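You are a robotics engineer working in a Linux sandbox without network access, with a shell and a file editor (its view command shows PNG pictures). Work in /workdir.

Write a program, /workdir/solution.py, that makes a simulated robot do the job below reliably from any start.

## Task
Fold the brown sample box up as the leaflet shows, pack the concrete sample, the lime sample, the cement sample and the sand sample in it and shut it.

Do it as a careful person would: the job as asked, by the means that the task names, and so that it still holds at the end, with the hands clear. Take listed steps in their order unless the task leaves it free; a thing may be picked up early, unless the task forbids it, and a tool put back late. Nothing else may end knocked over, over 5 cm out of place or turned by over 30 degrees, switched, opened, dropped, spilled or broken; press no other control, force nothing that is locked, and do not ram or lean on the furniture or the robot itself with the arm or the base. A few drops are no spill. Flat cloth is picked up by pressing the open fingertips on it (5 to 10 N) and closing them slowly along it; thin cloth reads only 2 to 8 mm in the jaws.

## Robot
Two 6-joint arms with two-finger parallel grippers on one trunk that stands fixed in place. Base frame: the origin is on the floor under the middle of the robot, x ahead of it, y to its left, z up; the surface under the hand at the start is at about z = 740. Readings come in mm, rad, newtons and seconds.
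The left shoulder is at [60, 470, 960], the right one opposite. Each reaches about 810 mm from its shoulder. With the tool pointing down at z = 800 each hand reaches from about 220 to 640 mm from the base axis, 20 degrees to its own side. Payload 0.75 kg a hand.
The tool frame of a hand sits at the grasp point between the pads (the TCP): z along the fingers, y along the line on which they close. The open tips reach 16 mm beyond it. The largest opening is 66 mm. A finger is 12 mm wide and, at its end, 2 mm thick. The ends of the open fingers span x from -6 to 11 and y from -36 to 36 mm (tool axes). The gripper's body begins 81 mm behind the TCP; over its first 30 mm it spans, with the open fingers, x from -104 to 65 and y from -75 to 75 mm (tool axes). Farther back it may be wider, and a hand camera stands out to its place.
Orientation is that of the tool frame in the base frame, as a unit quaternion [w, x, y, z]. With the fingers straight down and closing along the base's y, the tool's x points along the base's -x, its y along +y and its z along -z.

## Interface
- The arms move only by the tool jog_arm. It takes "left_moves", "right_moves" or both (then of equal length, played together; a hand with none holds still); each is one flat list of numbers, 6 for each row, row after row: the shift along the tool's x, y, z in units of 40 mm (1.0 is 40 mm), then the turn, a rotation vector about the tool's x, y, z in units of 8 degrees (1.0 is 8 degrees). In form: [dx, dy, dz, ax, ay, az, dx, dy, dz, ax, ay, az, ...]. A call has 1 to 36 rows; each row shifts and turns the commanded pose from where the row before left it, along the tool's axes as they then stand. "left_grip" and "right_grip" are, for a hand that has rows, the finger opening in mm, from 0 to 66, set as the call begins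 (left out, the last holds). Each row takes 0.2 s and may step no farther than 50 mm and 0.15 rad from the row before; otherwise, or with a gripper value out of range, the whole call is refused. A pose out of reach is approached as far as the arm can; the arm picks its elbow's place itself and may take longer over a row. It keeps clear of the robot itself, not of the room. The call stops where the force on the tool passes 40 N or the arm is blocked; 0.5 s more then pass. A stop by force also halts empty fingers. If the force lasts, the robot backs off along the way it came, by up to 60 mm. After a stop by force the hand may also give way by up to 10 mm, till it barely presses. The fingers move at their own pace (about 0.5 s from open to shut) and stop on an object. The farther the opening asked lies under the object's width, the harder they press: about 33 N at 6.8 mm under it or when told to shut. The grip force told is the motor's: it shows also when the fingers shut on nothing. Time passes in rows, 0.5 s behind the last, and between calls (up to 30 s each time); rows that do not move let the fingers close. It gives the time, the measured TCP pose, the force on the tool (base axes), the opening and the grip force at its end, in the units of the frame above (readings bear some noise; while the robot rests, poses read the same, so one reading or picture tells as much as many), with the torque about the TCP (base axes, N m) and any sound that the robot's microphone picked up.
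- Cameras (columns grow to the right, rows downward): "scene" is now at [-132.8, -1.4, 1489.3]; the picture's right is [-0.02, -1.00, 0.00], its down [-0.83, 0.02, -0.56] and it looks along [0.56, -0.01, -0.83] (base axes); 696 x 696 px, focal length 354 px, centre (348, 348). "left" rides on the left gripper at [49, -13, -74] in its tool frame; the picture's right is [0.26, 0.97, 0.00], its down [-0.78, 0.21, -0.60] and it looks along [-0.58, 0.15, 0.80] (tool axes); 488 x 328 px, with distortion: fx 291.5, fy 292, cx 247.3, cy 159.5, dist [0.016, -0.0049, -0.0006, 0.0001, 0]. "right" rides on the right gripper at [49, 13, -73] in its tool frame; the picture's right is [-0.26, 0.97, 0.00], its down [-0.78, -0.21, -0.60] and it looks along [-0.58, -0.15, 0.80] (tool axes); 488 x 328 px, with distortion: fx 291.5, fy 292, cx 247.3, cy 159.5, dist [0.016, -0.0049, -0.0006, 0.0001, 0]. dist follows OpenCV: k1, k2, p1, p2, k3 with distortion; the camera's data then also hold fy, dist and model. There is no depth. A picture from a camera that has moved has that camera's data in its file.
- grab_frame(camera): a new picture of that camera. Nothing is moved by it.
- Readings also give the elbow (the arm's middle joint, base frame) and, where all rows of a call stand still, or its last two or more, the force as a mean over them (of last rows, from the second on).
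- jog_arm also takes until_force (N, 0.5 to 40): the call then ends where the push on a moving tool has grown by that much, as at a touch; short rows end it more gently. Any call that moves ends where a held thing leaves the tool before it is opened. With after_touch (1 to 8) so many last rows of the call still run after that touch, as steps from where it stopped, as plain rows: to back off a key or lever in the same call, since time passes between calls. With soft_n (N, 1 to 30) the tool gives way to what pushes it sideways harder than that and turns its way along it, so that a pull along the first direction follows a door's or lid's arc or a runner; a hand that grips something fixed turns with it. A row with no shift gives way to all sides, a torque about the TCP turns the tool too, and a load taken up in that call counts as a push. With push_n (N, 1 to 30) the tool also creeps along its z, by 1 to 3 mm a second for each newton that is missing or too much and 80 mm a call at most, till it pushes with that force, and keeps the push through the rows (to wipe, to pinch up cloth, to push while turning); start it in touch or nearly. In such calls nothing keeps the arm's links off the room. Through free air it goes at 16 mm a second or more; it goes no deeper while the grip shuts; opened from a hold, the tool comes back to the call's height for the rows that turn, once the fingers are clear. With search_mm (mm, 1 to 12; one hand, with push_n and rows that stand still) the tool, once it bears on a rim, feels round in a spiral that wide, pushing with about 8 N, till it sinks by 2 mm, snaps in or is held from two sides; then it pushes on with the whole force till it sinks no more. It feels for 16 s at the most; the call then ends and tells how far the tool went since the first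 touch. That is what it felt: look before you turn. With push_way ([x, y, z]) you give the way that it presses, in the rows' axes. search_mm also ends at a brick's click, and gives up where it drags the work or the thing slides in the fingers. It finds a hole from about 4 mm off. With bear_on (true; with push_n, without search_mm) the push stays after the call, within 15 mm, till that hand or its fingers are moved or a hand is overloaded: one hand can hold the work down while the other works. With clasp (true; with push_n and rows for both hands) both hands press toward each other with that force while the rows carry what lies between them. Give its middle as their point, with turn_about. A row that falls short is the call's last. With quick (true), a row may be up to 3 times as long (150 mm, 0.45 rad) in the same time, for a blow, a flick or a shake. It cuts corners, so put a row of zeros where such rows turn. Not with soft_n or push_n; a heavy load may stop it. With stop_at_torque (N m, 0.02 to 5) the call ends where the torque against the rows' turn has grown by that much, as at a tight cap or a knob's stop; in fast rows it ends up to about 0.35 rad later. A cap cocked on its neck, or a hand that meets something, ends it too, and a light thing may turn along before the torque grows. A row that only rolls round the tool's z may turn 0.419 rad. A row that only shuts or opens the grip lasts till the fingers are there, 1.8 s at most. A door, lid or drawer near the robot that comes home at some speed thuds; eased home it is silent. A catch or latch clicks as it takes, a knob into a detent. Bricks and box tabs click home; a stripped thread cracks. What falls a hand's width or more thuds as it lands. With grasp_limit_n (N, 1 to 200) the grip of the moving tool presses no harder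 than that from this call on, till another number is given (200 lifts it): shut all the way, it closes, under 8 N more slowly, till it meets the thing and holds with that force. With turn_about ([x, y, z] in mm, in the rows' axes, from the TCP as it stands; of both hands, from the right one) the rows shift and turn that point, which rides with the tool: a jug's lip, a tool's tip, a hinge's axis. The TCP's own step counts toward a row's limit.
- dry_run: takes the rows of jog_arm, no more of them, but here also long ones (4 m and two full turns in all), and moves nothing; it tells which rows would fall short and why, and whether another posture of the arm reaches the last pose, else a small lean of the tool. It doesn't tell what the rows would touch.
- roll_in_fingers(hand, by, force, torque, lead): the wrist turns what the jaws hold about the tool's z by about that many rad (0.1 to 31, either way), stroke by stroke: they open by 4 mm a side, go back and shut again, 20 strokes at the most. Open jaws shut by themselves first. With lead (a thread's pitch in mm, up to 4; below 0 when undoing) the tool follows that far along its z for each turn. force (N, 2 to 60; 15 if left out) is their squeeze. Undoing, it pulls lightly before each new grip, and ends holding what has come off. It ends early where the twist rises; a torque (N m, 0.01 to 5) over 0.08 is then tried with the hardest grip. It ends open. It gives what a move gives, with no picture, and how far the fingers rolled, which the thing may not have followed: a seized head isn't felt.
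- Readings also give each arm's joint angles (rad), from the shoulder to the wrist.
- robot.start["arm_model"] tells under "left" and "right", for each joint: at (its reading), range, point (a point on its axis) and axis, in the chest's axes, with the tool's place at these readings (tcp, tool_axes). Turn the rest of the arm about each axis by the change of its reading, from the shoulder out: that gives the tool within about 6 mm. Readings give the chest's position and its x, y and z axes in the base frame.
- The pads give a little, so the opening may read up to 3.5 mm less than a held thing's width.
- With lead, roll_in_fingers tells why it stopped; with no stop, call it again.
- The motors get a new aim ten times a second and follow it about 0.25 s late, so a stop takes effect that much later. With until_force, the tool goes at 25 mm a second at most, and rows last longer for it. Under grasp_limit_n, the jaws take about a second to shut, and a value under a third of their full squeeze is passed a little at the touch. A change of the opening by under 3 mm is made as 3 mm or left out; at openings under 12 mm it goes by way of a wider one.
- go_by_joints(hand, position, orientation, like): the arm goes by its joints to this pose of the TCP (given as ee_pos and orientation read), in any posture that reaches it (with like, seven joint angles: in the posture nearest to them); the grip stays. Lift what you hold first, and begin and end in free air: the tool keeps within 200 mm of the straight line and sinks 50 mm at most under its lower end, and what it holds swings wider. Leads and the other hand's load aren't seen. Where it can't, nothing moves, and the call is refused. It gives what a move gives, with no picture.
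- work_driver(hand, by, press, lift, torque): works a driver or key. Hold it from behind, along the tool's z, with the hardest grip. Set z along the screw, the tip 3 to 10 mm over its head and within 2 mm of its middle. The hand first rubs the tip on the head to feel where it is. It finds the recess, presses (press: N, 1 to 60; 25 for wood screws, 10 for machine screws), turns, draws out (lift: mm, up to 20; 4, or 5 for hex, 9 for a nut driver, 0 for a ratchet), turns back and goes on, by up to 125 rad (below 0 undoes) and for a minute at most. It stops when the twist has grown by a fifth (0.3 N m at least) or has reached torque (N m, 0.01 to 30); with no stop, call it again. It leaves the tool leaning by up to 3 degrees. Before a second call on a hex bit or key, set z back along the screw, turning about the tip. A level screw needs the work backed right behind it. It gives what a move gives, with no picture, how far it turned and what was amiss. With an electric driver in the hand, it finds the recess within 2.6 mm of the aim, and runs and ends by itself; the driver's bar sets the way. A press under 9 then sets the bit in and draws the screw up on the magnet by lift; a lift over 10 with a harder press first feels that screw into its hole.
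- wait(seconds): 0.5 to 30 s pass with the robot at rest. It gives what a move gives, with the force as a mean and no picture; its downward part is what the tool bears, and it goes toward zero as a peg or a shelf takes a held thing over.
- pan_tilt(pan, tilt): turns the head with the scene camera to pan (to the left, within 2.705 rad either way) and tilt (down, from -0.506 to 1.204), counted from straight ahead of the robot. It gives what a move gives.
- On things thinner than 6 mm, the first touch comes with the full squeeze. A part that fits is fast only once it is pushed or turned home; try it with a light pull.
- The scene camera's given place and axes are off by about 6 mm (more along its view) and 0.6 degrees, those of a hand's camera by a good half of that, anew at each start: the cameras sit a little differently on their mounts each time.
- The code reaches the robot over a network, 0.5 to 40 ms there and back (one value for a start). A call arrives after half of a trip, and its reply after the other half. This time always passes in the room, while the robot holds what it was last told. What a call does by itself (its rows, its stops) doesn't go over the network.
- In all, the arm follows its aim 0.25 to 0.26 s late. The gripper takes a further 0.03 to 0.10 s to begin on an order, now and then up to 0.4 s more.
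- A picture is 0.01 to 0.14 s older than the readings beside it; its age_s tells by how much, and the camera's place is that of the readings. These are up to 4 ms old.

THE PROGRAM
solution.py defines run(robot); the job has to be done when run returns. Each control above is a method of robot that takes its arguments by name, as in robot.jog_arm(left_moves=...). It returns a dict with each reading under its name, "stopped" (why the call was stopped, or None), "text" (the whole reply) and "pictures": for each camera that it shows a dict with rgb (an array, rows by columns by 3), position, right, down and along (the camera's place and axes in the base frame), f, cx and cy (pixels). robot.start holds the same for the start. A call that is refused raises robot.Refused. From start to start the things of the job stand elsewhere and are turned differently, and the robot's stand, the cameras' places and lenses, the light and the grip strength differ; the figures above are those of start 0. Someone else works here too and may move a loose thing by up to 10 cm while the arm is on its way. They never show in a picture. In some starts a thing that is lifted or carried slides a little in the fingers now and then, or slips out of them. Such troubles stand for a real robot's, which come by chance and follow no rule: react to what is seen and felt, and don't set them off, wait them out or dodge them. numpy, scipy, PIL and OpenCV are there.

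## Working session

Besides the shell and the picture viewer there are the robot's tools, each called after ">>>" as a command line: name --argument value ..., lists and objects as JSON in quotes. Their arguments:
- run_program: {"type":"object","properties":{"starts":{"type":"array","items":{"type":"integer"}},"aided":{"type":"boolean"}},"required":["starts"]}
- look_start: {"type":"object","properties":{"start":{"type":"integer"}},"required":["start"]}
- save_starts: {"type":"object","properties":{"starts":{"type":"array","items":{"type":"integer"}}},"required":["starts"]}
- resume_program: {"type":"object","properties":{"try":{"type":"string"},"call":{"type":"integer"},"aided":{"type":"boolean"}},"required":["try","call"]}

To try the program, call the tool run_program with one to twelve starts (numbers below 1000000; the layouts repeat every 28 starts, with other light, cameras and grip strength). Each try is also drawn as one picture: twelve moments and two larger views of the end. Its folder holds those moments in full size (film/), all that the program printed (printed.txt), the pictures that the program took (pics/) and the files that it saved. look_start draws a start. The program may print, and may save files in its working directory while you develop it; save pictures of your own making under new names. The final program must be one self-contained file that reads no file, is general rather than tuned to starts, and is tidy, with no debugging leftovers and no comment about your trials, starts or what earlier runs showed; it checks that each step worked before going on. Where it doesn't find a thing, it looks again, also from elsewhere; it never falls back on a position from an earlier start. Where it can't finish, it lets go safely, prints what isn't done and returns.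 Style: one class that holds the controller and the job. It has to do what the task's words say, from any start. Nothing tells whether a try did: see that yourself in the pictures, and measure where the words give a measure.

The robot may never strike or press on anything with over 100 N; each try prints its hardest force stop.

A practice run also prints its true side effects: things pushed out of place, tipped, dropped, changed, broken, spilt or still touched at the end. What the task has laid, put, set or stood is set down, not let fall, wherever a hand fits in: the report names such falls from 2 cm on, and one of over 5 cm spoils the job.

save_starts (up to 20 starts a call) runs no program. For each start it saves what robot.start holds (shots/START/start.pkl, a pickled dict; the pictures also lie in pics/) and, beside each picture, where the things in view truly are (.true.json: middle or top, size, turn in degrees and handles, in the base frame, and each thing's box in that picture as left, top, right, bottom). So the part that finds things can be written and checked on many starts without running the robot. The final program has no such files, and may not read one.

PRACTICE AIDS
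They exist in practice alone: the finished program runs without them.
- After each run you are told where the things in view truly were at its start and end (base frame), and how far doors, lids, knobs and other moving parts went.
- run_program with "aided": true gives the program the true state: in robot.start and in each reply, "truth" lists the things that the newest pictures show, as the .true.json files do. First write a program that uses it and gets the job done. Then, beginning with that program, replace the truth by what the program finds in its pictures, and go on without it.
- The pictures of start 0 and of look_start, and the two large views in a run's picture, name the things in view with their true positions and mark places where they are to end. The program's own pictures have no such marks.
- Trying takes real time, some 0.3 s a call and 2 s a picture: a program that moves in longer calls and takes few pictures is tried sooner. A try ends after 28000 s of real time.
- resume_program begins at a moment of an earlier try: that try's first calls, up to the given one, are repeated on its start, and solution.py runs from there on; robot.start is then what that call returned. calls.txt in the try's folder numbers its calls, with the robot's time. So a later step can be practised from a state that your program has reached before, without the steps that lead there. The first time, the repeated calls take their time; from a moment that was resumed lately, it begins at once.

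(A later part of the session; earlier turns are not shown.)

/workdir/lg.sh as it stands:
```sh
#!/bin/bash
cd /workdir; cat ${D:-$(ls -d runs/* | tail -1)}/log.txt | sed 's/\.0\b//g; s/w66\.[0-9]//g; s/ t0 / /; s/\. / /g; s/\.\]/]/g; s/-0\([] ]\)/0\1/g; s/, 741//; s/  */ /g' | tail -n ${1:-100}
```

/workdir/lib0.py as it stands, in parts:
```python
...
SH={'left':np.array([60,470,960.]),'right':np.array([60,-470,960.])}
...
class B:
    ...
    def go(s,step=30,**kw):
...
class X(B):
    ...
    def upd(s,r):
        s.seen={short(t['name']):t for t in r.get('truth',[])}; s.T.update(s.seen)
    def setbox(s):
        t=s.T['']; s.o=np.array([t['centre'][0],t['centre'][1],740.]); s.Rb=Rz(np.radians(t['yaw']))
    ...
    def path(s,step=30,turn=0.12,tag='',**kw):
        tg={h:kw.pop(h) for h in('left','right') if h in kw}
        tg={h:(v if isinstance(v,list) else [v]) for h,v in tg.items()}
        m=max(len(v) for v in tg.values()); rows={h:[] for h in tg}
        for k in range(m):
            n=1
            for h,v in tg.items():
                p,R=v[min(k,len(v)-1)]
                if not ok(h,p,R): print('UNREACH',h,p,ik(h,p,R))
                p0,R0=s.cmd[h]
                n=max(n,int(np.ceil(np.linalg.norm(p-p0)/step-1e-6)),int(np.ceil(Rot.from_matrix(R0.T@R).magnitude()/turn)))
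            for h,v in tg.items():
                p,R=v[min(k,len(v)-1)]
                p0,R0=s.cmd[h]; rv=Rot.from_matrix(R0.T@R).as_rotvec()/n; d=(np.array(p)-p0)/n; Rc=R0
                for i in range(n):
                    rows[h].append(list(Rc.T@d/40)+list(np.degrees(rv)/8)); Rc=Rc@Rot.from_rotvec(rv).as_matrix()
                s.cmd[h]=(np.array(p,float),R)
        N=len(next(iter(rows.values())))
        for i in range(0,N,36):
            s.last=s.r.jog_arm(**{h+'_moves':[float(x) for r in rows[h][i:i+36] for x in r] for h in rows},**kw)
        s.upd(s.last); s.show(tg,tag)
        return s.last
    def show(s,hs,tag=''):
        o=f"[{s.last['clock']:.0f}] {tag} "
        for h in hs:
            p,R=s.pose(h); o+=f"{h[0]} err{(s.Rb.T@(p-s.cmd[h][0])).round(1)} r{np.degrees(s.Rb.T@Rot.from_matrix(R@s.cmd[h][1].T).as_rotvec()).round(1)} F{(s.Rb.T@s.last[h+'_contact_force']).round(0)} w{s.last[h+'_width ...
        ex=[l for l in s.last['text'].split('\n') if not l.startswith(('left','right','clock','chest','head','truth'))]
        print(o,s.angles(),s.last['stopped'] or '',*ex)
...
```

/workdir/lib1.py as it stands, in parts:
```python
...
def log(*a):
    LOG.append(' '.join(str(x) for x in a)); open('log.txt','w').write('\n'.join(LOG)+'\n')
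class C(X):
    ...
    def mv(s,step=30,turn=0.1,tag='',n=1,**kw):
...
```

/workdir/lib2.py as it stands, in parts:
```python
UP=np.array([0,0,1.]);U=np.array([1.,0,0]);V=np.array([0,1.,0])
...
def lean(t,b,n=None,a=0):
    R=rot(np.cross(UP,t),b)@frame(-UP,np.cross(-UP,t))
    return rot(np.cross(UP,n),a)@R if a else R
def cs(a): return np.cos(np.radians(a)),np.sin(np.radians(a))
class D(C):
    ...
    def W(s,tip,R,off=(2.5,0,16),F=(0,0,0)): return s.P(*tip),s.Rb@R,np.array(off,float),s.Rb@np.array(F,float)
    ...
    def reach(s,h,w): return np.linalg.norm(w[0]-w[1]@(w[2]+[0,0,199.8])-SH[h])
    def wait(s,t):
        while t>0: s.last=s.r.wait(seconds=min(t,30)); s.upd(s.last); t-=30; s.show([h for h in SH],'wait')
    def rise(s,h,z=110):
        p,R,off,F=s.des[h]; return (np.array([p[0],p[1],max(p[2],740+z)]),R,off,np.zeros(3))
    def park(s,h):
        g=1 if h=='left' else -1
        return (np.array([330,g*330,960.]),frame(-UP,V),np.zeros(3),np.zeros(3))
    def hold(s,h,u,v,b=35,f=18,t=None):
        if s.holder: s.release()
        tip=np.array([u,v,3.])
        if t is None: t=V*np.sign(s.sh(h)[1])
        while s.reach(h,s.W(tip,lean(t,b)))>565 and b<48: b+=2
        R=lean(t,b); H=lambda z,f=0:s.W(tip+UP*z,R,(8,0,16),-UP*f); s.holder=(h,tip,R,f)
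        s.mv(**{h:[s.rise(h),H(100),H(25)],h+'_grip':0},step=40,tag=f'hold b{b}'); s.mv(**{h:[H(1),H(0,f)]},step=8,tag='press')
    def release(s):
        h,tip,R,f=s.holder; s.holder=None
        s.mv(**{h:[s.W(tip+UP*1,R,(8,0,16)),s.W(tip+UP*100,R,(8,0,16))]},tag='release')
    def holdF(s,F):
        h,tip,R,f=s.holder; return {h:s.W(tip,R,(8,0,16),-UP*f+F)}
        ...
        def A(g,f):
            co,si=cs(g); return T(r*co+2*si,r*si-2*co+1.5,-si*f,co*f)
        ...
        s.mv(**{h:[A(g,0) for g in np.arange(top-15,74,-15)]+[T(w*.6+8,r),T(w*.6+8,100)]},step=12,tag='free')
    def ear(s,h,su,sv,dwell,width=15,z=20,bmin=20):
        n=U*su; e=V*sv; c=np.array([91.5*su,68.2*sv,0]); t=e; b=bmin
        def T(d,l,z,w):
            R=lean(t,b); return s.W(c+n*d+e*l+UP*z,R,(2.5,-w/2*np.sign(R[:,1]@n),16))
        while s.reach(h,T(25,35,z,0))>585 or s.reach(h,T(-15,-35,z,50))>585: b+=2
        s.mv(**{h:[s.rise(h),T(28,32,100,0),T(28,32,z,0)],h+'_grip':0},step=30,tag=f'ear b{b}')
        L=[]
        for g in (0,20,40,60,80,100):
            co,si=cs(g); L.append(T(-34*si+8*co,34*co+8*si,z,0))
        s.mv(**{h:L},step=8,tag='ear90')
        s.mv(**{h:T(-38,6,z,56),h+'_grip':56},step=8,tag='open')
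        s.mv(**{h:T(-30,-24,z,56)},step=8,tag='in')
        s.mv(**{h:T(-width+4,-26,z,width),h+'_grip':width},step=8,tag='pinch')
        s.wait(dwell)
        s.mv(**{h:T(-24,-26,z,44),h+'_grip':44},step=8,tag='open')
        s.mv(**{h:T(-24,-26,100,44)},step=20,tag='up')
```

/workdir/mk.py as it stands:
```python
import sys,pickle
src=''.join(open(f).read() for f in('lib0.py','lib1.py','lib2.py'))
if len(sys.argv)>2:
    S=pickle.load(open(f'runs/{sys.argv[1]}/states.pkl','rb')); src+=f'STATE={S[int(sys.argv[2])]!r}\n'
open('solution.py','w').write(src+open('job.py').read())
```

>>> run_program --starts '[0]' --aided true

```text
start 0: the program ran to its end; ended at 230 s after 47 calls; force stops 2, the hardest at 55 N; side effects: none; picture: runs/014_start0/film.png
truly, at the start (base frame, mm): brown sample box middle [389.0, -81.0, 741.0], turned -6.0 degrees; concrete sample middle [363.0, -315.0, 754.0], turned 24.0 degrees; brown sample box inside top [390.0, -79.0, 743.0], turned -6.0 degrees; lime sample middle [431.0, 248.0, 756.0], turned 72.0 degrees; cement sample middle [579.0, -413.0, 756.0], turned -174.0 degrees; sand sample middle [308.0, 218.0, 756.0], turned -118.0 degrees; brown sample box back wall middle [399.0, 12.0, 741.0], turned to -0.0 degrees (shut 90.0, open 0.0); brown sample box lid middle [407.0, 100.0, 741.0], turned to 0.0 degrees (shut 90.0, open 0.0); brown sample box left back ear middle [286.0, 23.0, 741.0], turned to 0.0 degrees (shut 90.0, open 0.0); brown sample box left lid wing middle [305.0, 113.0, 741.0], turned to 0.0 degrees (shut 90.0, open 0.0); brown sample box inner wall middle [375.0, -223.0, 741.0], turned to 0.0 degrees (shut 90.0, open 0.0); brown sample box wall top middle [378.0, -198.0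, 741.0], turned to -0.0 degrees (shut 90.0, open 0.0); brown sample box front wall middle [380.0, -174.0, 741.0], turned to -0.0 degrees (shut 90.0, open 0.0); brown sample box left front ear middle [268.0, -164.0, 741.0], turned to -0.0 degrees (shut 90.0, open 0.0); brown sample box left side middle [277.0, -70.0, 741.0], turned to 0.0 degrees (shut 90.0, open 0.0); brown sample box lid flap middle [416.0, 183.0, 741.0], turned to 0.0 degrees (shut 90.0, open 0.0)
truly, at the end (base frame, mm): brown sample box middle [583.0, -54.0, 741.0], turned 30.0 degrees; concrete sample middle [363.0, -315.0, 754.0], turned 24.0 degrees; brown sample box inside top [582.0, -52.0, 743.0], turned 30.0 degrees; lime sample middle [433.0, 252.0, 756.0], turned 79.0 degrees; cement sample middle [579.0, -413.0, 756.0], turned -174.0 degrees; sand sample middle [293.0, 218.0, 756.0], turned -132.0 degrees; brown sample box left back ear middle [455.0, -21.0, 763.0], turned to -1.4 degrees (shut 90.0, open 0.0); brown sample box left lid wing middle [402.0, 54.0, 742.0], turned to 0.0 degrees (shut 90.0, open 0.0); brown sample box left side middle [501.0, -101.0, 763.0], turned to 84.1 degrees (shut 90.0, open 0.0); brown sample box left front ear middle [550.0, -183.0, 763.0], turned to 1.3 degrees (shut 90.0, open 0.0); brown sample box back wall middle [536.0, 27.0, 741.0], turned to 0.0 degrees (shut 90.0, open 0.0); brown sample box lid middle [492.0, 103.0, 742.0], turned to 0.0 degrees (shut 90.0, open 0.0); brown sample box front wall middle [629.0, -135.0, 742.0], turned to 0.1 degrees (shut 90.0, open 0.0); brown sample box wall top middle [642.0, -156.0, 742.0], turned to -0.3 degrees (shut 90.0, open 0.0); brown sample box inner wall middle [654.0, -178.0, 742.0], turned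 to 0.5 degrees (shut 90.0, open 0.0); brown sample box lid flap middle [451.0, 176.0, 742.0], turned to -0.0 degrees (shut 90.0, open 0.0)
truly, parts that move: brown sample box back wall turns from 90 (shut) to 0 (open) degrees: -0 at the start, -0 to 3.2 on the way, 0 at the end; brown sample box lid turns from 90 (shut) to 0 (open) degrees: 0 at the start, -0.2 to 1.5 on the way, 0 at the end; brown sample box left back ear turns from 90 (shut) to 0 (open) degrees: 0 at the start, -13.5 to 0.1 on the way, -1.4 at the end; brown sample box left lid wing turns from 90 (shut) to 0 (open) degrees: 0 at the start, 0 to 0 on the way, 0 at the end; brown sample box inner wall turns from 90 (shut) to 0 (open) degrees: 0 at the start, 0 to 2.6 on the way, 0.5 at the end; brown sample box wall top turns from 90 (shut) to 0 (open) degrees: -0 at the start, -0.6 to 1.5 on the way, -0.3 at the end; brown sample box front wall turns from 90 (shut) to 0 (open) degrees: -0 at the start, -5.1 to 0.1 on the way, 0.1 at the end; brown sample box left front ear turns from 90 (shut) to 0 (open) degrees: -0 at the start, -13.6 to 12.7 on the way, 1.3 at the end
```

```bash
cd /workdir; ./lg.sh | grep -v -e release -e hold
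```

```text
=== stage 0 begins after call 0
[2] l at[-101.6 402.2 220.8] e[0 -0.4 0.8] r[-1 0 0] F[6 -2 0] r at[-33.6 -252.6 220.8] e[-0.9 1.2 0.8] r[1 0 0] F[5 3 0] box[389, -81] -6 
pic scene box[389, -81] -6 
[10] press l at[49.5 1.5 3.5] e[4.5 1.5 0.5] r[3 -6 -4] F[8 -10 24] w0 box[389, -81] -6 
[14] fold b0 r at[-142 -0.8 13.3] e[2.5 -0.8 -1.7] r[0 0 0] F[0 1 2] box[389, -80] -6 
[16] table r at[-142.2 -1.6 -1.4] e[1.3 -1.6 -0.4] r[-1 0 1] F[-1 -3 14] w65.8 box[389, -80] -6 
[17] edge l at[49.5 1.8 3.3] e[4.5 1.8 0.3] r[4 -6 -4] F[13 -11 24] w0 r at[-135.1 -0.9 -1.1] e[0.4 -0.9 -0.1] r[-1 -2 3] F[-16 -9 12] box[389, -80] -6 
[21] lift r at[-127.6 -0.6 24 ] e[-2.4 -0.6 -3.3] r[-2 -2 4] F[-13 0 -1] box[389, -80] -6 ls=35 
[23] under l at[48.7 2.9 3.6] e[3.7 2.9 0.6] r[4 -6 -4] F[-4 0 25] w0 r at[-133.8 -1.4 -1 ] e[-1.3 -1.4 -1 ] r[0 0 1] F[-6 -6 5] box[389, -79] -6 ls=12 
[26] mid r at[-120.7 0.2 21.9] e[-11.9 0.2 -5.5] r[-1 0 2] F[-7 -2 -4] box[389, -78] -6 ls=48 
[28] over r at[-70 1.6 22.4] e[-1.7 1.6 0.2] r[-1 -1 2] F[-10 -8 9] box[389, -78] -6 ls=137 lfe=-3 lbe=-3 
[59] wait l at[50 4.3 3.3] e[5 4.3 0.3] r[4 -5 -3] F[1 -4 28] w0 r at[-67.7 2.4 20.8] e[0.6 2.4 -1.4] r[-1 -1 2] F[-8 -3 6] box[390, -78] -6 ls=140 lfe=-13 lbe=-13 
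[90] wait l at[50.5 4.8 3.4] e[5.5 4.8 0.4] r[4 -5 -3] F[3 -3 27] w0 r at[-67.3 2.9 20.7] e[1 2.9 -1.5] r[0 -1 2] F[-7 -2 6] box[390, -77] -6 ls=141 lfe=-13 lbe=-13 
[120] wait l at[50.7 5.1 3.5] e[5.7 5.1 0.5] r[4 -5 -3] F[1 -2 28] w0 r at[-67.3 3.2 20.5] e[1 3.2 -1.7] r[0 -1 2] F[-6 1 6] box[391, -77] -6 ls=141 lfe=-14 lbe=-14 
[123] free r at[-125.8 -0.5 96.1] e[0.1 -0.5 -3.9] r[0 0 0] F[1 1 -4] box[391, -77] -6 ls=84 lfe=-1 lbe=-1 
=== stage 1 begins after call 15
[127] r at[-33.8 -252.6 220 ] e[-1.1 1.2 0 ] r[0 0 0] F[4 3 -1] box[391, -77] -6 ls=84 lbe=-1 lfe=-1 
[134] press l at[-45.5 -0.9 3.8] e[-0.5 -0.9 0.8] r[1 -3 -3] F[-1 -2 25] w0 box[390, -76] -6 ls=84 lbe=-1 lfe=-1 
[138] fold b16 r at[145.4 0 11.9] e[0.9 0 -3.1] r[0 0 0] F[1 1 3] box[390, -76] -6 ls=84 lbe=-1 lfe=-1 
[140] table r at[145 -0.2 -3.1] e[1.5 -0.2 -2.1] r[0 0 0] F[3 3 11] w65.5 box[390, -76] -6 ls=84 lbe=-1 lfe=-1 
[141] edge l at[-45 0.8 3.8] e[0 0.8 0.8] r[2 -4 -4] F[2 -12 18] w0 r at[132.7 0.8 -3 ] e[-2.8 0.8 -2 ] r[1 2 0] F[17 6 2] box[390, -74] -6 ls=84 lbe=-1 lfe=-1 
[145] lift r at[122.8 0 22.5] e[-2.4 0 -4.8] r[1 2 -1] F[18 8 -1] box[388, -73] -7 rs=37 ls=84 lbe=-1 lfe=-1 
[147] under l at[-47.3 1.5 3.7] e[-2.3 1.5 0.7] r[2 -4 -4] F[2 -6 19] w0 r at[135 -0.7 -2.8] e[2.5 -0.7 -2.8] r[0 0 0] F[12 8 -2] box[388, -73] -7 rs=13 ls=84 lbe=-1 lfe=-1 
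[150] mid r at[114.2 -4.2 20 ] e[5.4 -4.2 -7.4] r[0 0 -1] F[14 9 -5] box[388, -73] -7 rs=49 ls=84 lbe=-1 lfe=-1 
[152] over r at[70.6 -3.6 21.5] e[2.3 -3.6 -0.7] r[0 1 0] F[9 4 0] box[388, -73] -7 rs=128 ls=84 lbe=-1 lfe=-1 
[183] wait l at[-48.6 2.9 3.7] e[-3.6 2.9 0.7] r[2 -3 -4] F[-1 -3 21] w0 r at[66.9 -1.7 21.2] e[-1.4 -1.7 -0.9] r[0 1 0] F[5 1 1] box[387, -72] -7 rs=132 ls=84 lbe=-1 lfe=-1 
[186] free r at[125.5 -0.1 91.1] e[-0.4 -0.1 -8.9] r[-1 1 0] F[2 2 -4] box[387, -71] -7 ls=84 rs=79 lbe=-1 lfe=-1 
=== stage 2 begins after call 28
[193] press l at[1.6 41.3 3.3] e[1.6 1.3 0.3] r[2 -3 -3] F[0 -2 26] w0 box[387, -72] -7 rs=79 ls=84 lbe=-1 lfe=-1 
[196] ear b20 r at[-117.5 -100.2 19.3] e[2 0 -0.7] r[0 -1 0] F[1 1 3] w0 box[387, -72] -7 lfe=-1 rs=79 ls=84 lbe=-1 
[199] ear90 r at[-70.8 -72.2 15.3] e[-14.2 -2 -4.7] r[-1 1 2] F[-13 -13 7] w0 box[401, -65, 743] -3 t1 lfe=13 bw=2 ls=116 fw=-5 wt=2 lbe=-1 rs=79 iw=2 
[200] open r at[-54.3 -71.7 16.9] e[-0.8 2.5 -3.1] r[0 0 1] F[5 11 -12] w56.8 box[411, -61, 743] 3 t1 lfe=13 bw=1 ls=114 lbe=-1 rs=79 fw=-4 wt=1 iw=2 
[202] in r at[-50.8 -62.9 16.7] e[10.7 -18.7 -3.3] r[-1 2 -4] F[-10 -28 20] w55.4 box[416, -56, 743] 1 t1 lfe=12 bw=2 ls=116 lbe=-1 rs=79 fw=-5 wt=1 iw=3 
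[203] pinch r at[-61.2 -58.9 16 ] e[19.3 -16.7 -4 ] r[-1 1 -4] F[-2 -19 8] w15.9 box[412, -55, 743] -2 t1 lfe=12 bw=1 ls=116 lbe=-1 fw=-5 rs=79 wt=1 iw=2 
[205] wait l at[24.1 58 3.6] e[21.3 21.6 0.6] r[3 -4 -2] F[2 5 30] w0 r at[-61.4 -58.4 15.9] e[19.1 -16.2 -4.1] r[-1 1 -4] F[-3 -20 8] w15.7 box[412, -54, 743] -3 t1 lfe=12 bw=1 ls=116 fw=-5 lbe=-1 rs=79 wt=1 iw=2 
[206] open r at[-57.7 -54.4 16.2] e[9.8 -12.2 -3.8] r[-1 1 -3] F[-2 -13 15] w42.9 box[415, -52, 743] -3 t1 lfe=12 bw=2 ls=117 lbe=-1 rs=79 fw=-5 wt=1 iw=3 
[208] up r at[-67.5 -61.1 28.1] e[0 -18.9 -71.9] r[-5 3 -2] F[1 0 -1] w43.8 box[406, -61, 749] -5 t4 lfe=11 bw=3 ls=118 lbe=-4 rs=69 rbe=1 fw=-5 iw=1 l=2 stopped in row 4 (right hand): the force on the tool passed its limit at 40 N (the readings are from after the stop); the commanded pose is now the measured one stops so far: 1, the hardest at 40 N stopped in row 4 (right hand): the force on the tool passed its limit at 40 N (the readings are from after the stop); the commanded pose is now the measured one
=== stage 3 begins after call 39
[211] ear b20 r at[109.5 -129 -1.4] e[-10 -28.8 -21.4] r[-5 5 -3] F[2 0 6] w0 box[543, -79, 742] 33 lfe=5 lbe=-1 ls=108 wt=-1 iw=1 stopped in row 12 (right hand): the force on the tool passed its limit at 55 N (the readings are from after the stop); the commanded pose is now the measured one stops so far: 2, the hardest at 55 N stopped in row 12 (right hand): the force on the tool passed its limit at 55 N (the readings are from after the stop); the commanded pose is now the measured one
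[214] ear90 r at[52.5 -94.1 9.7] e[-4.2 -23.9 -10.3] r[-5 4 -2] F[-6 -4 2] w0 box[544, -73, 742] 33 lbe=-1 ls=84 lfe=2 wt=-1 iw=1 stops so far: 2, the hardest at 55 N
[215] open r at[47.4 -96.9 10 ] e[-6.1 -22.7 -10 ] r[-5 4 -2] F[-7 -4 3] w55.7 box[560, -76, 742] 35 lbe=-1 ls=103 lfe=1 iw=1 stops so far: 2, the hardest at 55 N
[216] in r at[57.6 -69.4 6.4] e[-3.9 -25.2 -13.6] r[-5 3 -2] F[-7 -6 3] w55.7 box[575, -57] 30 lbe=-1 ls=112 lfe=1 iw=0 stops so far: 2, the hardest at 55 N
[218] pinch r at[78.7 -67.7 4.9] e[-1.8 -25.5 -15.1] r[-5 3 -2] F[-2 -3 3] w14.8 box[576, -55] 30 lbe=-1 ls=92 lfe=1 iw=0 stops so far: 2, the hardest at 55 N
[228] wait l at[6.3 39.6 9.7] e[20.2 16 6.7] r[3 -4 -2] F[0 0 -1] w0 r at[79 -67.4 4.5] e[-1.5 -25.2 -15.5] r[-5 3 -2] F[-2 -1 1] w14.8 box[576, -55] 30 lbe=-1 ls=92 lfe=1 iw=0 stops so far: 2, the hardest at 55 N
[229] open r at[62.9 -65.7 5.8] e[-4.6 -23.5 -14.2] r[-5 4 -2] F[-7 -6 2] w43.8 box[582, -55] 30 lbe=-1 ls=100 lfe=1 iw=0 stops so far: 2, the hardest at 55 N
[230] up r at[68.7 -60.5 80.6] e[1.2 -18.3 -19.4] r[-5 4 -2] F[1 0 -4] w43.8 box[583, -54] 30 lbe=-1 ls=84 lfe=1 iw=0 stops so far: 2, the hardest at 55 N
=== stage 4 begins after call 47
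```

```bash
cd /workdir; python3 - <<'E'
s=open('lib0.py').read()
s=s.replace("        s.upd(s.last); s.show(tg,tag)\n","        s.upd(s.last); s.show(tg,tag)\n        if s.last['stopped']: log(s.last['stopped']); raise Exception('stopped')\n")
open('lib0.py','w').write(s)
E
cat > job.py <<'E'
def run(robot):
    b=D(robot); F,L=b.F,b.L
    def s2():
        b.hold(L,0,40); b.setbox()
        s=b;h=F;su=sv=-1
        n=U*su; e=V*sv; c=np.array([91.5*su,68.2*sv,0]); t=e
        def T(d,l,z):
            R=lean(t,10,n,10); return s.W(c+n*d+e*l+UP*z,R,(2.5,33*np.sign(R[:,1]@n),16))
        s.mv(**{h:[s.rise(h),T(22,44,100),T(22,44,12)],h+'_grip':66},step=30)
        for g in (0,7,14,21,30,45,60,75,90,105):
            co,si=cs(g); s.mv(**{h:T(-44*si+2*co,44*co+7*si,12)},step=8,tag=f'g{g}')
        s.mv(**{h:T(-50,30,12)},step=8,tag=f'free')
        s.mv(**{h:T(-50,60,12)},step=8,tag=f'free')
    b.go([0,0,s2])
E
python3 mk.py 014_start0 28
```

```text
(no output)
```

>>> resume_program --try "014_start0" --call 28 --aided true

```text
start 0: the program ran to its end; ended at 207 s after 16 calls; force stops 0; side effects: parcel is still touched; picture: runs/015_start0/film.png
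truly, at the start (base frame, mm): brown sample box middle [389.0, -81.0, 741.0], turned -6.0 degrees; concrete sample middle [363.0, -315.0, 754.0], turned 24.0 degrees; brown sample box inside top [390.0, -79.0, 743.0], turned -6.0 degrees; lime sample middle [431.0, 248.0, 756.0], turned 72.0 degrees; cement sample middle [579.0, -413.0, 756.0], turned -174.0 degrees; sand sample middle [308.0, 218.0, 756.0], turned -118.0 degrees; brown sample box back wall middle [399.0, 12.0, 741.0], turned to -0.0 degrees (shut 90.0, open 0.0); brown sample box lid middle [407.0, 100.0, 741.0], turned to 0.0 degrees (shut 90.0, open 0.0); brown sample box left back ear middle [286.0, 23.0, 741.0], turned to 0.0 degrees (shut 90.0, open 0.0); brown sample box left lid wing middle [305.0, 113.0, 741.0], turned to 0.0 degrees (shut 90.0, open 0.0); brown sample box inner wall middle [375.0, -223.0, 741.0], turned to 0.0 degrees (shut 90.0, open 0.0); brown sample box wall top middle [378.0, -198.0, 741.0], turned to -0.0 degrees (shut 90.0, open 0.0); brown sample box front wall middle [380.0, -174.0, 741.0], turned to -0.0 degrees (shut 90.0, open 0.0); brown sample box left front ear middle [268.0, -164.0, 741.0], turned to -0.0 degrees (shut 90.0, open 0.0); brown sample box left side middle [277.0, -70.0, 741.0], turned to 0.0 degrees (shut 90.0, open 0.0); brown sample box lid flap middle [416.0, 183.0, 741.0], turned to 0.0 degrees (shut 90.0, open 0.0)
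truly, at the end (base frame, mm): brown sample box middle [391.0, -68.0, 741.0], turned -7.0 degrees; concrete sample middle [363.0, -315.0, 754.0], turned 24.0 degrees; brown sample box inside top [392.0, -66.0, 743.0], turned -7.0 degrees; lime sample middle [431.0, 248.0, 756.0], turned 72.0 degrees; cement sample middle [579.0, -413.0, 756.0], turned -174.0 degrees; sand sample middle [308.0, 218.0, 756.0], turned -118.0 degrees; brown sample box inner wall middle [374.0, -209.0, 742.0], turned to -0.0 degrees (shut 90.0, open 0.0); brown sample box wall top middle [377.0, -185.0, 742.0], turned to -0.0 degrees (shut 90.0, open 0.0); brown sample box back wall middle [402.0, 25.0, 742.0], turned to 0.4 degrees (shut 90.0, open 0.0); brown sample box front wall middle [380.0, -160.0, 742.0], turned to 0.4 degrees (shut 90.0, open 0.0); brown sample box left front ear middle [307.0, -145.0, 765.0], turned to 46.1 degrees (shut 90.0, open 0.0); brown sample box right side middle [486.0, -79.0, 763.0], turned to 78.7 degrees (shut 90.0, open 0.0); brown sample box right back ear middle [497.0, 13.0, 762.0], turned to 0.0 degrees (shut 90.0, open 0.0); brown sample box left side middle [298.0, -57.0, 763.0], turned to 84.2 degrees (shut 90.0, open 0.0); brown sample box left back ear middle [309.0, 35.0, 763.0], turned to -0.8 degrees (shut 90.0, open 0.0); brown sample box right front ear middle [475.0, -174.0, 763.0], turned to 0.1 degrees (shut 90.0, open 0.0)
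truly, parts that move: brown sample box back wall turns from 90 (shut) to 0 (open) degrees: -0 at the start, -0 to 0.4 on the way, 0.4 at the end; brown sample box lid turns from 90 (shut) to 0 (open) degrees: 0 at the start, -0.1 to 0 on the way, -0 at the end; brown sample box left back ear turns from 90 (shut) to 0 (open) degrees: 0 at the start, -13.5 to 0.1 on the way, -0.8 at the end; brown sample box left lid wing turns from 90 (shut) to 0 (open) degrees: 0 at the start, 0 to 0 on the way, 0 at the end; brown sample box inner wall turns from 90 (shut) to 0 (open) degrees: 0 at the start, 0 to 0 on the way, -0 at the end; brown sample box wall top turns from 90 (shut) to 0 (open) degrees: -0 at the start, -0 to -0 on the way, -0 at the end; brown sample box front wall turns from 90 (shut) to 0 (open) degrees: -0 at the start, -0 to 0.4 on the way, 0.4 at the end; brown sample box left front ear turns from 90 (shut) to 0 (open) degrees: -0 at the start, -13.6 to 89.9 on the way, 46.1 at the end
```

```bash
cd /workdir; ./lg.sh | grep -v -e release -e hold
```

```text
=== stage 2 begins after call 28
[193] press l at[1.9 41.7 3.3] e[1.9 1.7 0.3] r[2 -3 -3] F[3 -4 25] w0 box[387, -72] -7 rs=79 ls=84 lbe=-1 lfe=-1 
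[196] r at[-112 -112.1 11.7] e[1.5 0.1 -0.3] r[0 0 0] F[1 1 3] box[387, -72] -7 lfe=-1 rs=79 ls=84 lbe=-1 
[197] g0 r at[-93.6 -111.2 11.8] e[-0.1 1 -0.2] r[0 0 0] F[-2 -4 2] box[387, -72] -7 lfe=5 rs=79 ls=84 lbe=-1 
[198] g7 r at[-89 -111 11.1] e[-0.9 1.8 -0.9] r[0 0 0] F[-3 -4 2] box[387, -72] -7 lfe=11 rs=79 ls=84 lbe=-1 
[198] g14 r at[-85.2 -110.3 11.9] e[-2.4 2.3 -0.1] r[0 0 0] F[-5 -4 3] box[387, -72] -7 lfe=16 rs=79 ls=84 lbe=-1 
[199] g21 r at[-79.1 -109.9 11.3] e[-1.5 1.8 -0.7] r[0 0 0] F[-4 -4 2] box[387, -72] -7 lfe=24 rs=79 ls=84 lbe=-1 
[200] g30 r at[-73.3 -107.9 11.6] e[-2.1 1.9 -0.4] r[0 0 0] F[-4 -5 2] box[387, -72] -7 lfe=32 rs=79 ls=84 lbe=-1 
[200] g45 r at[-63.1 -102.2 11.9] e[-1.3 2 -0.1] r[0 0 0] F[-4 -4 2] box[387, -72] -7 lfe=46 rs=79 ls=85 lbe=-1 
[201] g60 r at[-56 -95.7 11.4] e[-1.6 0.6 -0.6] r[0 0 0] F[-4 -5 1] box[387, -72] -7 lfe=59 rs=79 ls=87 lbe=-1 
[202] g75 r at[-49.3 -85.9 11 ] e[0.2 0.5 -1 ] r[0 0 0] F[-3 -6 2] box[387, -72] -7 lfe=75 rs=79 ls=88 lbe=-1 
[203] g90 r at[-46.1 -77.3 11.4] e[1.4 -2.1 -0.6] r[0 0 0] F[-4 -10 3] box[387, -72] -7 lfe=90 rs=79 ls=88 lbe=-1 
[204] g105 r at[-40.2 -73.4 11.9] e[8.2 -9.9 -0.1] r[0 0 0] F[-7 -20 7] box[391, -68] -7 lfe=89 rs=79 ls=89 lbe=-1 
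[206] free r at[-41.9 -97.8 10.6] e[-0.4 0.4 -1.4] r[0 0 0] F[5 6 -4] box[391, -68] -7 lfe=58 rs=79 ls=86 lbe=-1 
[207] free r at[-41.8 -127.2 11.6] e[-0.3 1 -0.4] r[0 0 0] F[3 5 -4] box[391, -68] -7 lfe=46 rs=79 ls=84 lbe=-1 
=== stage 3 begins after call 44
```

```bash
cd /workdir; python3 - <<'E'
s=open('lib2.py').read()
i=s.index("    def ear(")
s=s[:i]+'''    def ear(s,h,su,sv,dwell,width=15,z=12,bmin=22):
        n=U*su; e=V*sv; c=np.array([91.5*su,68.2*sv,0]); t=e; b=bmin
        def T(d,l,z,w,a=0):
            R=lean(t,b,n,a); return s.W(c+n*d+e*l+UP*z,R,(2.5,w/2*np.sign(R[:,1]@n),16))
        while max(s.reach(h,T(22,44,z,66,8)),s.reach(h,T(-25,-30,z,-66)),s.reach(h,T(4,-30,z,15)))>585: b+=2
        s.mv(**{h:[s.rise(h),T(24,44,100,66,8),T(24,44,z,66,8)],h+'_grip':66},step=30,tag=f'ear b{b}')
        arc=lambda g,r,w,a=0:T(-r*cs(g)[1]+2*cs(g)[0],r*cs(g)[0]+7*cs(g)[1],z,w,a)
        s.mv(**{h:[arc(g,43,66,8) for g in (0,20,40,60,80)]},step=8,tag='ear80')
        s.mv(**{h:[T(-42,64,z,66,4),T(-20,64,z,-66)]},step=20,tag='swap')
        s.mv(**{h:[arc(g,41,-66) for g in (40,60,80,100,120,135)]},step=8,tag='ear135')
        s.mv(**{h:T(-width+3,-27,z,-width),h+'_grip':width},step=12,tag='pinch')
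        s.wait(dwell)
        s.mv(**{h:T(-30,-24,z,-56),h+'_grip':56},step=12,tag='open')
        s.mv(**{h:[T(-38,12,z,-56),T(-38,20,100,-56)]},step=20,tag='up')
    def aim(s,h,w):
        s.at=getattr(s,'at',{}); s.at[h]=(w[0]-w[1]@w[2],w[1])
        return super().aim(h,w)
    def mv(s,**kw):
        w={h:kw.get(h+'_grip',s.last[h+'_width']) for h in SH}; P={h:(s.des[h][0]-s.des[h][1]@s.des[h][2],s.des[h][1]) for h in SH}
        tg={h:(kw[h] if isinstance(kw[h],list) else [kw[h]]) for h in SH if h in kw}; best=(999,999,999)
        for k in range(max(len(v) for v in tg.values())):
            Q=dict(P)
            for h,v in tg.items(): p,R,off,_=v[min(k,len(v)-1)]; Q[h]=(p-R@off,R)
            for t in (.25,.5,.75,1):
                M={h:(P[h][0]+(Q[h][0]-P[h][0])*t,P[h][1]@Rot.from_rotvec(Rot.from_matrix(P[h][1].T@Q[h][1]).as_rotvec()*t).as_matrix()) for h in SH}
                pts={h:M[h][0]+cloud(h,w[h])@M[h][1].T for h in SH}; A=np.vstack([pts[h][:NBODY] for h in tg])
                best=np.minimum(best,(cKDTree(pts['left']).query(pts['right'])[0].min(),A[:,2].min()-740,np.hypot(np.maximum(A[:,0]-175,0),np.maximum(A[:,2]-833,0)).min()))
            P=Q
        if min(best)<25: kw['tag']=kw.get('tag','')+f' CLEAR{best.round(0)}'
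        super().mv(**kw)
from scipy.spatial import cKDTree
def boxpts(lo,hi,d=12):
    G=np.stack(np.meshgrid(*[np.linspace(a,b,int(np.ceil((b-a)/d))+1) for a,b in zip(lo,hi)],indexing='ij'),-1).reshape(-1,3)
    return G[((G==lo)|(G==hi)).any(1)]
def body(h):
    g=-13 if h=='left' else 13
    return np.vstack([boxpts(*b) for b in [((-22,-75,-111),(28,75,-81)),((-25,-32,-200),(25,32,-111)),((28,g-18,-111),(66,g+18,-68)),((-108,-23,-140),(-25,23,-92))]])
BODY={h:body(h) for h in SH}; NBODY=len(BODY['left'])
def cloud(h,w):
    d=np.arange(0,98,8.); e=np.minimum(d,73)*.34
    return np.vstack([BODY[h]]+[np.c_[2.5+sx*(5.5+e),sy*(w/2+(2+e)*k),16-d] for sx in(-1,0,1) for sy in(-1,1) for k in(0,1)])
'''
open('lib2.py','w').write(s)
E
cat > job.py <<'E'
def run(robot):
    b=D(robot); F,L=b.F,b.L
    def s2():
        b.hold(L,0,100,b=38,f=12); b.setbox()
        b.ear(F,-1,-1,1)
    def s3():
        b.setbox(); b.ear(F,1,-1,8)
    def s4():
        b.mv(**{F:b.park(F)},step=45)
        b.hold(F,0,-50,b=40,f=12); b.setbox()
        b.ear(L,-1,1,4,12)
    def s5():
        b.setbox(); b.ear(L,1,1,4,12)
    b.go([0,0,s2,s3,s4,s5])
E
python3 mk.py 014_start0 28
```

```text
(no output)
```

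>>> resume_program --try "014_start0" --call 28 --aided true

```text
start 0: the program ran to its end; ended at 283 s after 39 calls; force stops 0; side effects: parcel is still touched; picture: runs/016_start0/film.png
truly, at the start (base frame, mm): brown sample box middle [389.0, -81.0, 741.0], turned -6.0 degrees; concrete sample middle [363.0, -315.0, 754.0], turned 24.0 degrees; brown sample box inside top [390.0, -79.0, 743.0], turned -6.0 degrees; lime sample middle [431.0, 248.0, 756.0], turned 72.0 degrees; cement sample middle [579.0, -413.0, 756.0], turned -174.0 degrees; sand sample middle [308.0, 218.0, 756.0], turned -118.0 degrees; brown sample box back wall middle [399.0, 12.0, 741.0], turned to -0.0 degrees (shut 90.0, open 0.0); brown sample box lid middle [407.0, 100.0, 741.0], turned to 0.0 degrees (shut 90.0, open 0.0); brown sample box left back ear middle [286.0, 23.0, 741.0], turned to 0.0 degrees (shut 90.0, open 0.0); brown sample box left lid wing middle [305.0, 113.0, 741.0], turned to 0.0 degrees (shut 90.0, open 0.0); brown sample box inner wall middle [375.0, -223.0, 741.0], turned to 0.0 degrees (shut 90.0, open 0.0); brown sample box wall top middle [378.0, -198.0, 741.0], turned to -0.0 degrees (shut 90.0, open 0.0); brown sample box front wall middle [380.0, -174.0, 741.0], turned to -0.0 degrees (shut 90.0, open 0.0); brown sample box left front ear middle [268.0, -164.0, 741.0], turned to -0.0 degrees (shut 90.0, open 0.0); brown sample box left side middle [277.0, -70.0, 741.0], turned to 0.0 degrees (shut 90.0, open 0.0); brown sample box lid flap middle [416.0, 183.0, 741.0], turned to 0.0 degrees (shut 90.0, open 0.0)
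truly, at the end (base frame, mm): brown sample box middle [389.0, -69.0, 741.0], turned -7.0 degrees; concrete sample middle [363.0, -315.0, 754.0], turned 24.0 degrees; brown sample box inside top [389.0, -68.0, 743.0], turned -7.0 degrees; lime sample middle [431.0, 248.0, 756.0], turned 72.0 degrees; sand sample middle [308.0, 218.0, 756.0], turned -118.0 degrees; brown sample box front wall middle [378.0, -162.0, 742.0], turned to 0.4 degrees (shut 90.0, open 0.0); brown sample box right front ear middle [450.0, -144.0, 768.0], turned to 93.1 degrees (shut 90.0, open 0.0); brown sample box wall top middle [375.0, -187.0, 742.0], turned to 0.0 degrees (shut 90.0, open 0.0); brown sample box left front ear middle [314.0, -131.0, 766.0], turned to 86.5 degrees (shut 90.0, open 0.0); brown sample box right back ear middle [468.0, -12.0, 767.0], turned to 94.5 degrees (shut 90.0, open 0.0); brown sample box inner wall middle [372.0, -211.0, 742.0], turned to 0.0 degrees (shut 90.0, open 0.0); brown sample box right side middle [484.0, -80.0, 763.0], turned to 78.4 degrees (shut 90.0, open 0.0); brown sample box left side middle [295.0, -58.0, 763.0], turned to 83.8 degrees (shut 90.0, open 0.0); brown sample box back wall middle [399.0, 23.0, 741.0], turned to -0.0 degrees (shut 90.0, open 0.0); brown sample box right lid wing middle [512.0, 102.0, 742.0], turned to 0.0 degrees (shut 90.0, open 0.0); brown sample box left back ear middle [327.0, 6.0, 765.0], turned to 91.8 degrees (shut 90.0, open 0.0)
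truly, parts that move: brown sample box back wall turns from 90 (shut) to 0 (open) degrees: -0 at the start, -0.1 to 0.5 on the way, -0 at the end; brown sample box lid turns from 90 (shut) to 0 (open) degrees: 0 at the start, -0.1 to 0.3 on the way, 0 at the end; brown sample box left back ear turns from 90 (shut) to 0 (open) degrees: 0 at the start, -0.8 to 162.1 on the way, 91.8 at the end; brown sample box left lid wing turns from 90 (shut) to 0 (open) degrees: 0 at the start, 0 to 0 on the way, 0 at the end; brown sample box inner wall turns from 90 (shut) to 0 (open) degrees: 0 at the start, 0 to 0 on the way, 0 at the end; brown sample box wall top turns from 90 (shut) to 0 (open) degrees: -0 at the start, -0 to -0 on the way, 0 at the end; brown sample box front wall turns from 90 (shut) to 0 (open) degrees: -0 at the start, -0 to 0.4 on the way, 0.4 at the end; brown sample box left front ear turns from 90 (shut) to 0 (open) degrees: -0 at the start, -0.8 to 157.6 on the way, 86.5 at the end
```

```bash
cd /workdir; ./lg.sh | grep -v -e release 
```

```text
=== stage 2 begins after call 28
[191] hold b38 l at[-1.2 102 27.2] e[-1.2 2 -0.8] r[0 0 0] F[0 1 2] w0 box[387, -72] -7 lbe=-1 rs=79 ls=84 
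[193] press l at[1.4 101.4 2.3] e[1.4 1.4 -0.7] r[2 -2 -2] F[-5 2 20] w0 box[387, -72] -7 lbe=-1 rs=79 ls=84 
[196] ear b22 CLEAR[71 66 22] r at[-114.5 -112.4 11.5] e[1 -0.2 -0.5] r[0 -1 1] F[1 -1 1] box[387, -72] -7 lfe=-1 lbe=-1 ls=84 
[198] ear80 r at[-47.9 -82.5 11.2] e[1.6 0 -0.8] r[0 0 0] F[-3 -4 2] box[387, -72] -7 lfe=79 lbe=-1 ls=84 
[200] swap CLEAR[104 66 10] r at[-69.6 -130.4 13.2] e[1.9 1.8 1.2] r[0 0 0] F[3 3 -4] box[387, -72] -7 lfe=37 lbe=-1 ls=84 
[204] ear135 CLEAR[73 66 12] r at[-57.4 -44.5 12.1] e[3.7 -0.3 0.1] r[0 0 -1] F[-3 -4 3] box[387, -72] -7 lfe=123 ls=81 lbe=-1 
[205] pinch r at[-81.2 -40.2 10.9] e[-1.7 1 -1.1] r[0 0 0] F[-5 -5 3] w15.4 box[387, -72] -7 lfe=158 ls=92 lbe=-1 
[207] wait l at[3.1 97.9 2.4] e[1.4 1.5 -0.6] r[2 -2 -3] F[-2 1 17] w0 r at[-81.2 -40 10.8] e[-1.7 1.2 -1.2] r[0 0 0] F[-4 -5 2] w15.4 box[387, -72] -7 lfe=158 ls=92 lbe=-1 
[208] open r at[-60.4 -44.1 10.4] e[1.1 0.1 -1.6] r[0 0 0] F[3 5 -4] w55.4 box[387, -72] -7 lfe=127 ls=84 lbe=-1 
[210] up r at[-53.8 -86.3 100 ] e[-0.3 1.9 0 ] r[0 0 0] F[0 0 -5] w55.4 box[387, -72] -7 lfe=87 lbe=-1 ls=83 rs=79 
=== stage 3 begins after call 39
[212] ear b22 r at[115.2 -111.8 10 ] e[-0.3 0.4 -2 ] r[0 0 0] F[0 -1 2] box[387, -72] -7 lbe=-1 rs=79 
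[215] ear80 r at[52.4 -83.2 11.2] e[2.9 -0.6 -0.8] r[0 0 -1] F[-4 -4 2] box[387, -72] -7 rfe=74 lfe=87 lbe=-1 rs=78 
[217] swap r at[69.6 -129.7 11.4] e[-1.9 2.5 -0.6] r[0 1 0] F[-5 -3 0] box[387, -72] -7 rfe=34 lbe=-1 
[221] ear135 r at[61 -44.1 10.8] e[-0.1 0 -1.2] r[0 0 0] F[-6 -5 1] box[389, -71] -6 rfe=131 rs=73 lbe=-1 
[222] pinch r at[79.9 -41.5 7.5] e[0.4 -0.3 -4.5] r[0 0 -1] F[8 6 0] w15.4 box[389, -71] -6 rfe=159 rs=81 lbe=-1 
[230] wait l at[3.7 98.4 2.6] e[2 2 -0.4] r[2 -2 -3] F[0 0 19] w0 r at[79.5 -41.4 8.6] e[0 -0.2 -3.4] r[0 0 -1] F[6 3 -1] w15.4 box[389, -71, 742] -6 t1 rfe=158 bw=0 rs=81 lbe=-1 
[231] open r at[56.7 -43.2 8.8] e[-4.8 1 -3.2] r[0 1 0] F[2 3 -3] w55.4 box[389, -71] -6 rfe=130 rs=79 lbe=-1 
[233] up r at[51.7 -86.5 97 ] e[-1.8 1.7 -3 ] r[0 0 0] F[0 1 -4] w55.4 box[389, -71] -6 rfe=93 lbe=-1 rs=79 ls=83 
=== stage 4 begins after call 47
[236] r at[-25.7 -261.7 219.4] e[-0.6 1.3 -0.6] r[0 0 0] F[5 4 -1] w55.4 box[389, -71] -6 lbe=-1 rs=79 ls=83 rfe=93 
[243] hold b40 r at[0.1 -50 27.3] e[0.1 0 -0.7] r[0 0 0] F[0 -1 2] w0 box[387, -69, 742] -6 rfe=93 lfe=87 rs=79 ls=83 lbe=-1 
[245] press r at[2.1 -52.2 -2.1] e[2.1 -2.2 -5.1] r[-1 -1 1] F[-1 -1 13] w0 box[387, -70] -6 rfe=93 lfe=87 rs=79 ls=83 lbe=-1 
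[247] ear b22 l at[-115.7 111.3 14.3] e[-0.2 -0.9 2.3] r[0 0 0] F[1 -1 2] w65.8 box[387, -70] -6 lbe=-1 rfe=93 lfe=87 rs=79 
[250] ear80 l at[-50.4 84 12.2] e[-0.9 1.5 0.2] r[0 0 0] F[-6 7 2] w65.8 box[387, -70] -6 lbe=72 rfe=93 lfe=87 rs=79 
[252] swap l at[-71.2 131.3 11.1] e[0.3 -0.9 -0.9] r[0 0 0] F[5 -5 -4] w65.8 box[387, -70] -6 lbe=34 rfe=93 lfe=87 rs=79 
[256] ear135 l at[-58.3 47 13.4] e[2.8 2.9 1.4] r[0 0 1] F[-4 6 2] box[387, -70] -6 lbe=124 ls=81 rfe=93 lfe=87 rs=79 
[257] pinch l at[-82.6 42.4 11.8] e[-0.1 1.2 -0.2] r[0 0 0] F[-5 7 3] w12.2 box[388, -70] -6 lbe=162 ls=88 rfe=93 lfe=87 rs=79 
[261] wait l at[-82.5 42 11.7] e[0 0.8 -0.3] r[0 0 0] F[-4 5 3] w12.5 r at[1.7 -54.2 -2.1] e[2.3 -2.2 -5.1] r[-2 -1 2] F[0 0 14] w0 box[388, -70] -6 lbe=162 ls=88 rfe=93 lfe=87 rs=79 
[262] open l at[-61.6 46.6 8 ] e[-0.1 2.4 -4 ] r[0 0 0] F[6 -6 -5] w56.3 box[388, -70] -6 lbe=128 ls=85 rfe=93 lfe=87 rs=79 
[264] up l at[-54.7 89 98.2] e[-1.2 0.8 -1.8] r[0 0 0] F[0 0 -4] w56.3 box[388, -70] -6 rfe=93 lfe=87 lbe=92 rs=79 ls=84 
=== stage 5 begins after call 59
[267] ear b40 l at[114.7 112.9 11.7] e[-0.8 0.7 -0.3] r[0 0 0] F[-9 5 3] box[388, -70] -6 rfe=93 lfe=87 rs=79 
[269] ear80 l at[49.8 84.8 8.1] e[0.3 2.2 -3.9] r[0 0 1] F[-1 2 1] box[388, -70] -6 rbe=72 rfe=93 lfe=87 lbe=92 rs=76 
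[271] swap l at[69.1 132.2 11.2] e[-2.4 0 -0.8] r[0 1 0] F[-9 4 3] box[388, -70] -6 rbe=34 rfe=93 lfe=87 rs=73 
[275] ear135 l at[53 38.6 10.6] e[-8.1 -5.5 -1.4] r[0 1 -1] F[-13 6 4] box[390, -71] -8 rbe=122 rs=79 rfe=93 lfe=87 ls=84 
[276] pinch l at[83.8 42.4 7.9] e[1.3 1.2 -4.1] r[0 0 0] F[13 -9 -5] w10.1 box[389, -70] -7 rbe=165 rs=89 rfe=93 lfe=86 ls=84 
[280] wait l at[83 43.6 8.5] e[0.5 2.4 -3.5] r[0 0 0] F[2 0 -2] w10.7 r at[0.9 -54.4 -1.9] e[2.6 -2.3 -4.9] r[-1 -2 1] F[-1 -1 14] w0 box[389, -69, 742] -7 rbe=164 rs=88 rfe=93 lfe=86 ls=84 
[281] open l at[62.3 46.2 7.6] e[0.8 2 -4.4] r[0 0 1] F[5 -2 -3] w55.7 box[389, -69] -7 rbe=129 rs=80 rfe=93 lfe=86 ls=84 
[283] up l at[49.9 88.1 92.2] e[-3.6 -0.1 -7.8] r[0 1 0] F[0 -1 -5] w55.7 box[389, -69] -7 rfe=93 lfe=86 rbe=94 rs=78 ls=84 
=== stage 6 begins after call 67
```

```bash
cd /workdir; python3 - <<'E'
s=open('lib2.py').read()
i=s.index("    def aim(")
s=s[:i]+'''    def front(s,h):
        n=-V; t=-U*np.sign(s.Rb[0,0])
        def T(v,z,w,a,fv=0,fz=0):
            R=lean(t,0,n,a); return s.W((0,v,z),R,(2.5,w/2*np.sign(R[:,1]@n),16),V*fv+UP*fz)
        e=-162.7; push=4.5
        s.mv(**{h:[s.rise(h),T(e-9,110,66,15),T(e-9,15,66,15)],h+'_grip':66},step=40,tag='front')
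        s.mv(**{h:[T(e-8,-2,66,15),T(e-8,-2,66,15,0,-4)]},step=8,tag='table')
        s.mv(**{h:T(e,-2,66,15,push,-4)},**s.holdF(n*push/2),step=2,tag='edge')
        L=[T(e,-1,66,15,push,0)]
        for g in (4,8,12,16,20,24,28):
            co,si=cs(g); L.append(T(-71.6-91*co+g*.06,91*si-1,66,15,3*co+1.5*si,-3*si+1.5*co))
        s.mv(**{h:L},step=3,tag='lift')
        s.mv(**{h:[T(e-5,30,66,15),T(e-5,0,66,15),T(e+3,0,66,15,1)]},**s.holdF(0*n),step=6,tag='under')
        A=lambda g,r,f:T(-71.6-r*cs(g)[0],r*cs(g)[1],40,20,f*cs(g)[1],f*cs(g)[0])
        s.mv(**{h:[A(10,82,.5),A(25,77,.7),A(40,75,1)],h+'_grip':40},step=6,tag='a40')
        s.mv(**{h:[A(55,73,1),A(70,72,1)]},step=6,tag='a70')
        s.mv(**{h:[A(85,71,1),A(100,70,1)]},step=6,tag='a100')
        s.mv(**{h:[A(110,68,1.5),A(120,60,2)]},step=6,tag='a120')
        s.mv(**{h:[A(105,72,0),A(80,74,0),A(60,78,0),T(-125,64,-34,20)],h+'_grip':34},step=12,tag='swap')
        s.mv(**{h:[T(-105,64,-34,20),T(-85,69,-34,20,1),T(-65,70,-34,15,1)]},step=6,tag='push')
        s.mv(**{h:[T(-50,64,-34,10,1,-1),T(-44,52,-34,5,0,-2)]},step=6,tag='over')
        s.mv(**{h:[T(-44,40,-34,3,0,-3)]},step=4,tag='down')
        s.mv(**{h:[T(-45,28,-34,3,0,-3)]},step=4,tag='down')
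        s.mv(**{h:[T(-48,16,-34,0,0,-3)]},step=4,tag='down')
        s.mv(**{h:[T(-68.2,14,0,0,0,-1)],h+'_grip':22},step=4,tag='sq')
        s.mv(**{h:[T(-68.2,14,0,0,0,-1)],h+'_grip':0},n=4,tag='sq')
        s.wait(2)
        s.mv(**{h:[T(-68.2,14,0,0)],h+'_grip':40},n=3,tag='open')
        s.mv(**{h:[T(-68.2,100,0,0)]},tag='up')
'''+s[i:]
open('lib2.py','w').write(s)
E
cat > job.py <<'E'
def run(robot):
    b=D(robot); F,L=b.F,b.L
    def s6():
        b.hold(L,0,55,b=44,f=18); b.setbox()
        b.front(F)
    b.go([0,0,0,0,0,0,s6])
E
python3 - <<'E'
s=open('/workdir/lib2.py').read()
s=s.replace("        if s.holder: s.release()\n","        if s.holder:\n            o=s.holder[0]; s.release()\n            if o!=h: s.mv(**{o:s.park(o)},step=45)\n")
open('/workdir/lib2.py','w').write(s)
E
python3 mk.py 016_start0 67
```

```text
(no output)
```

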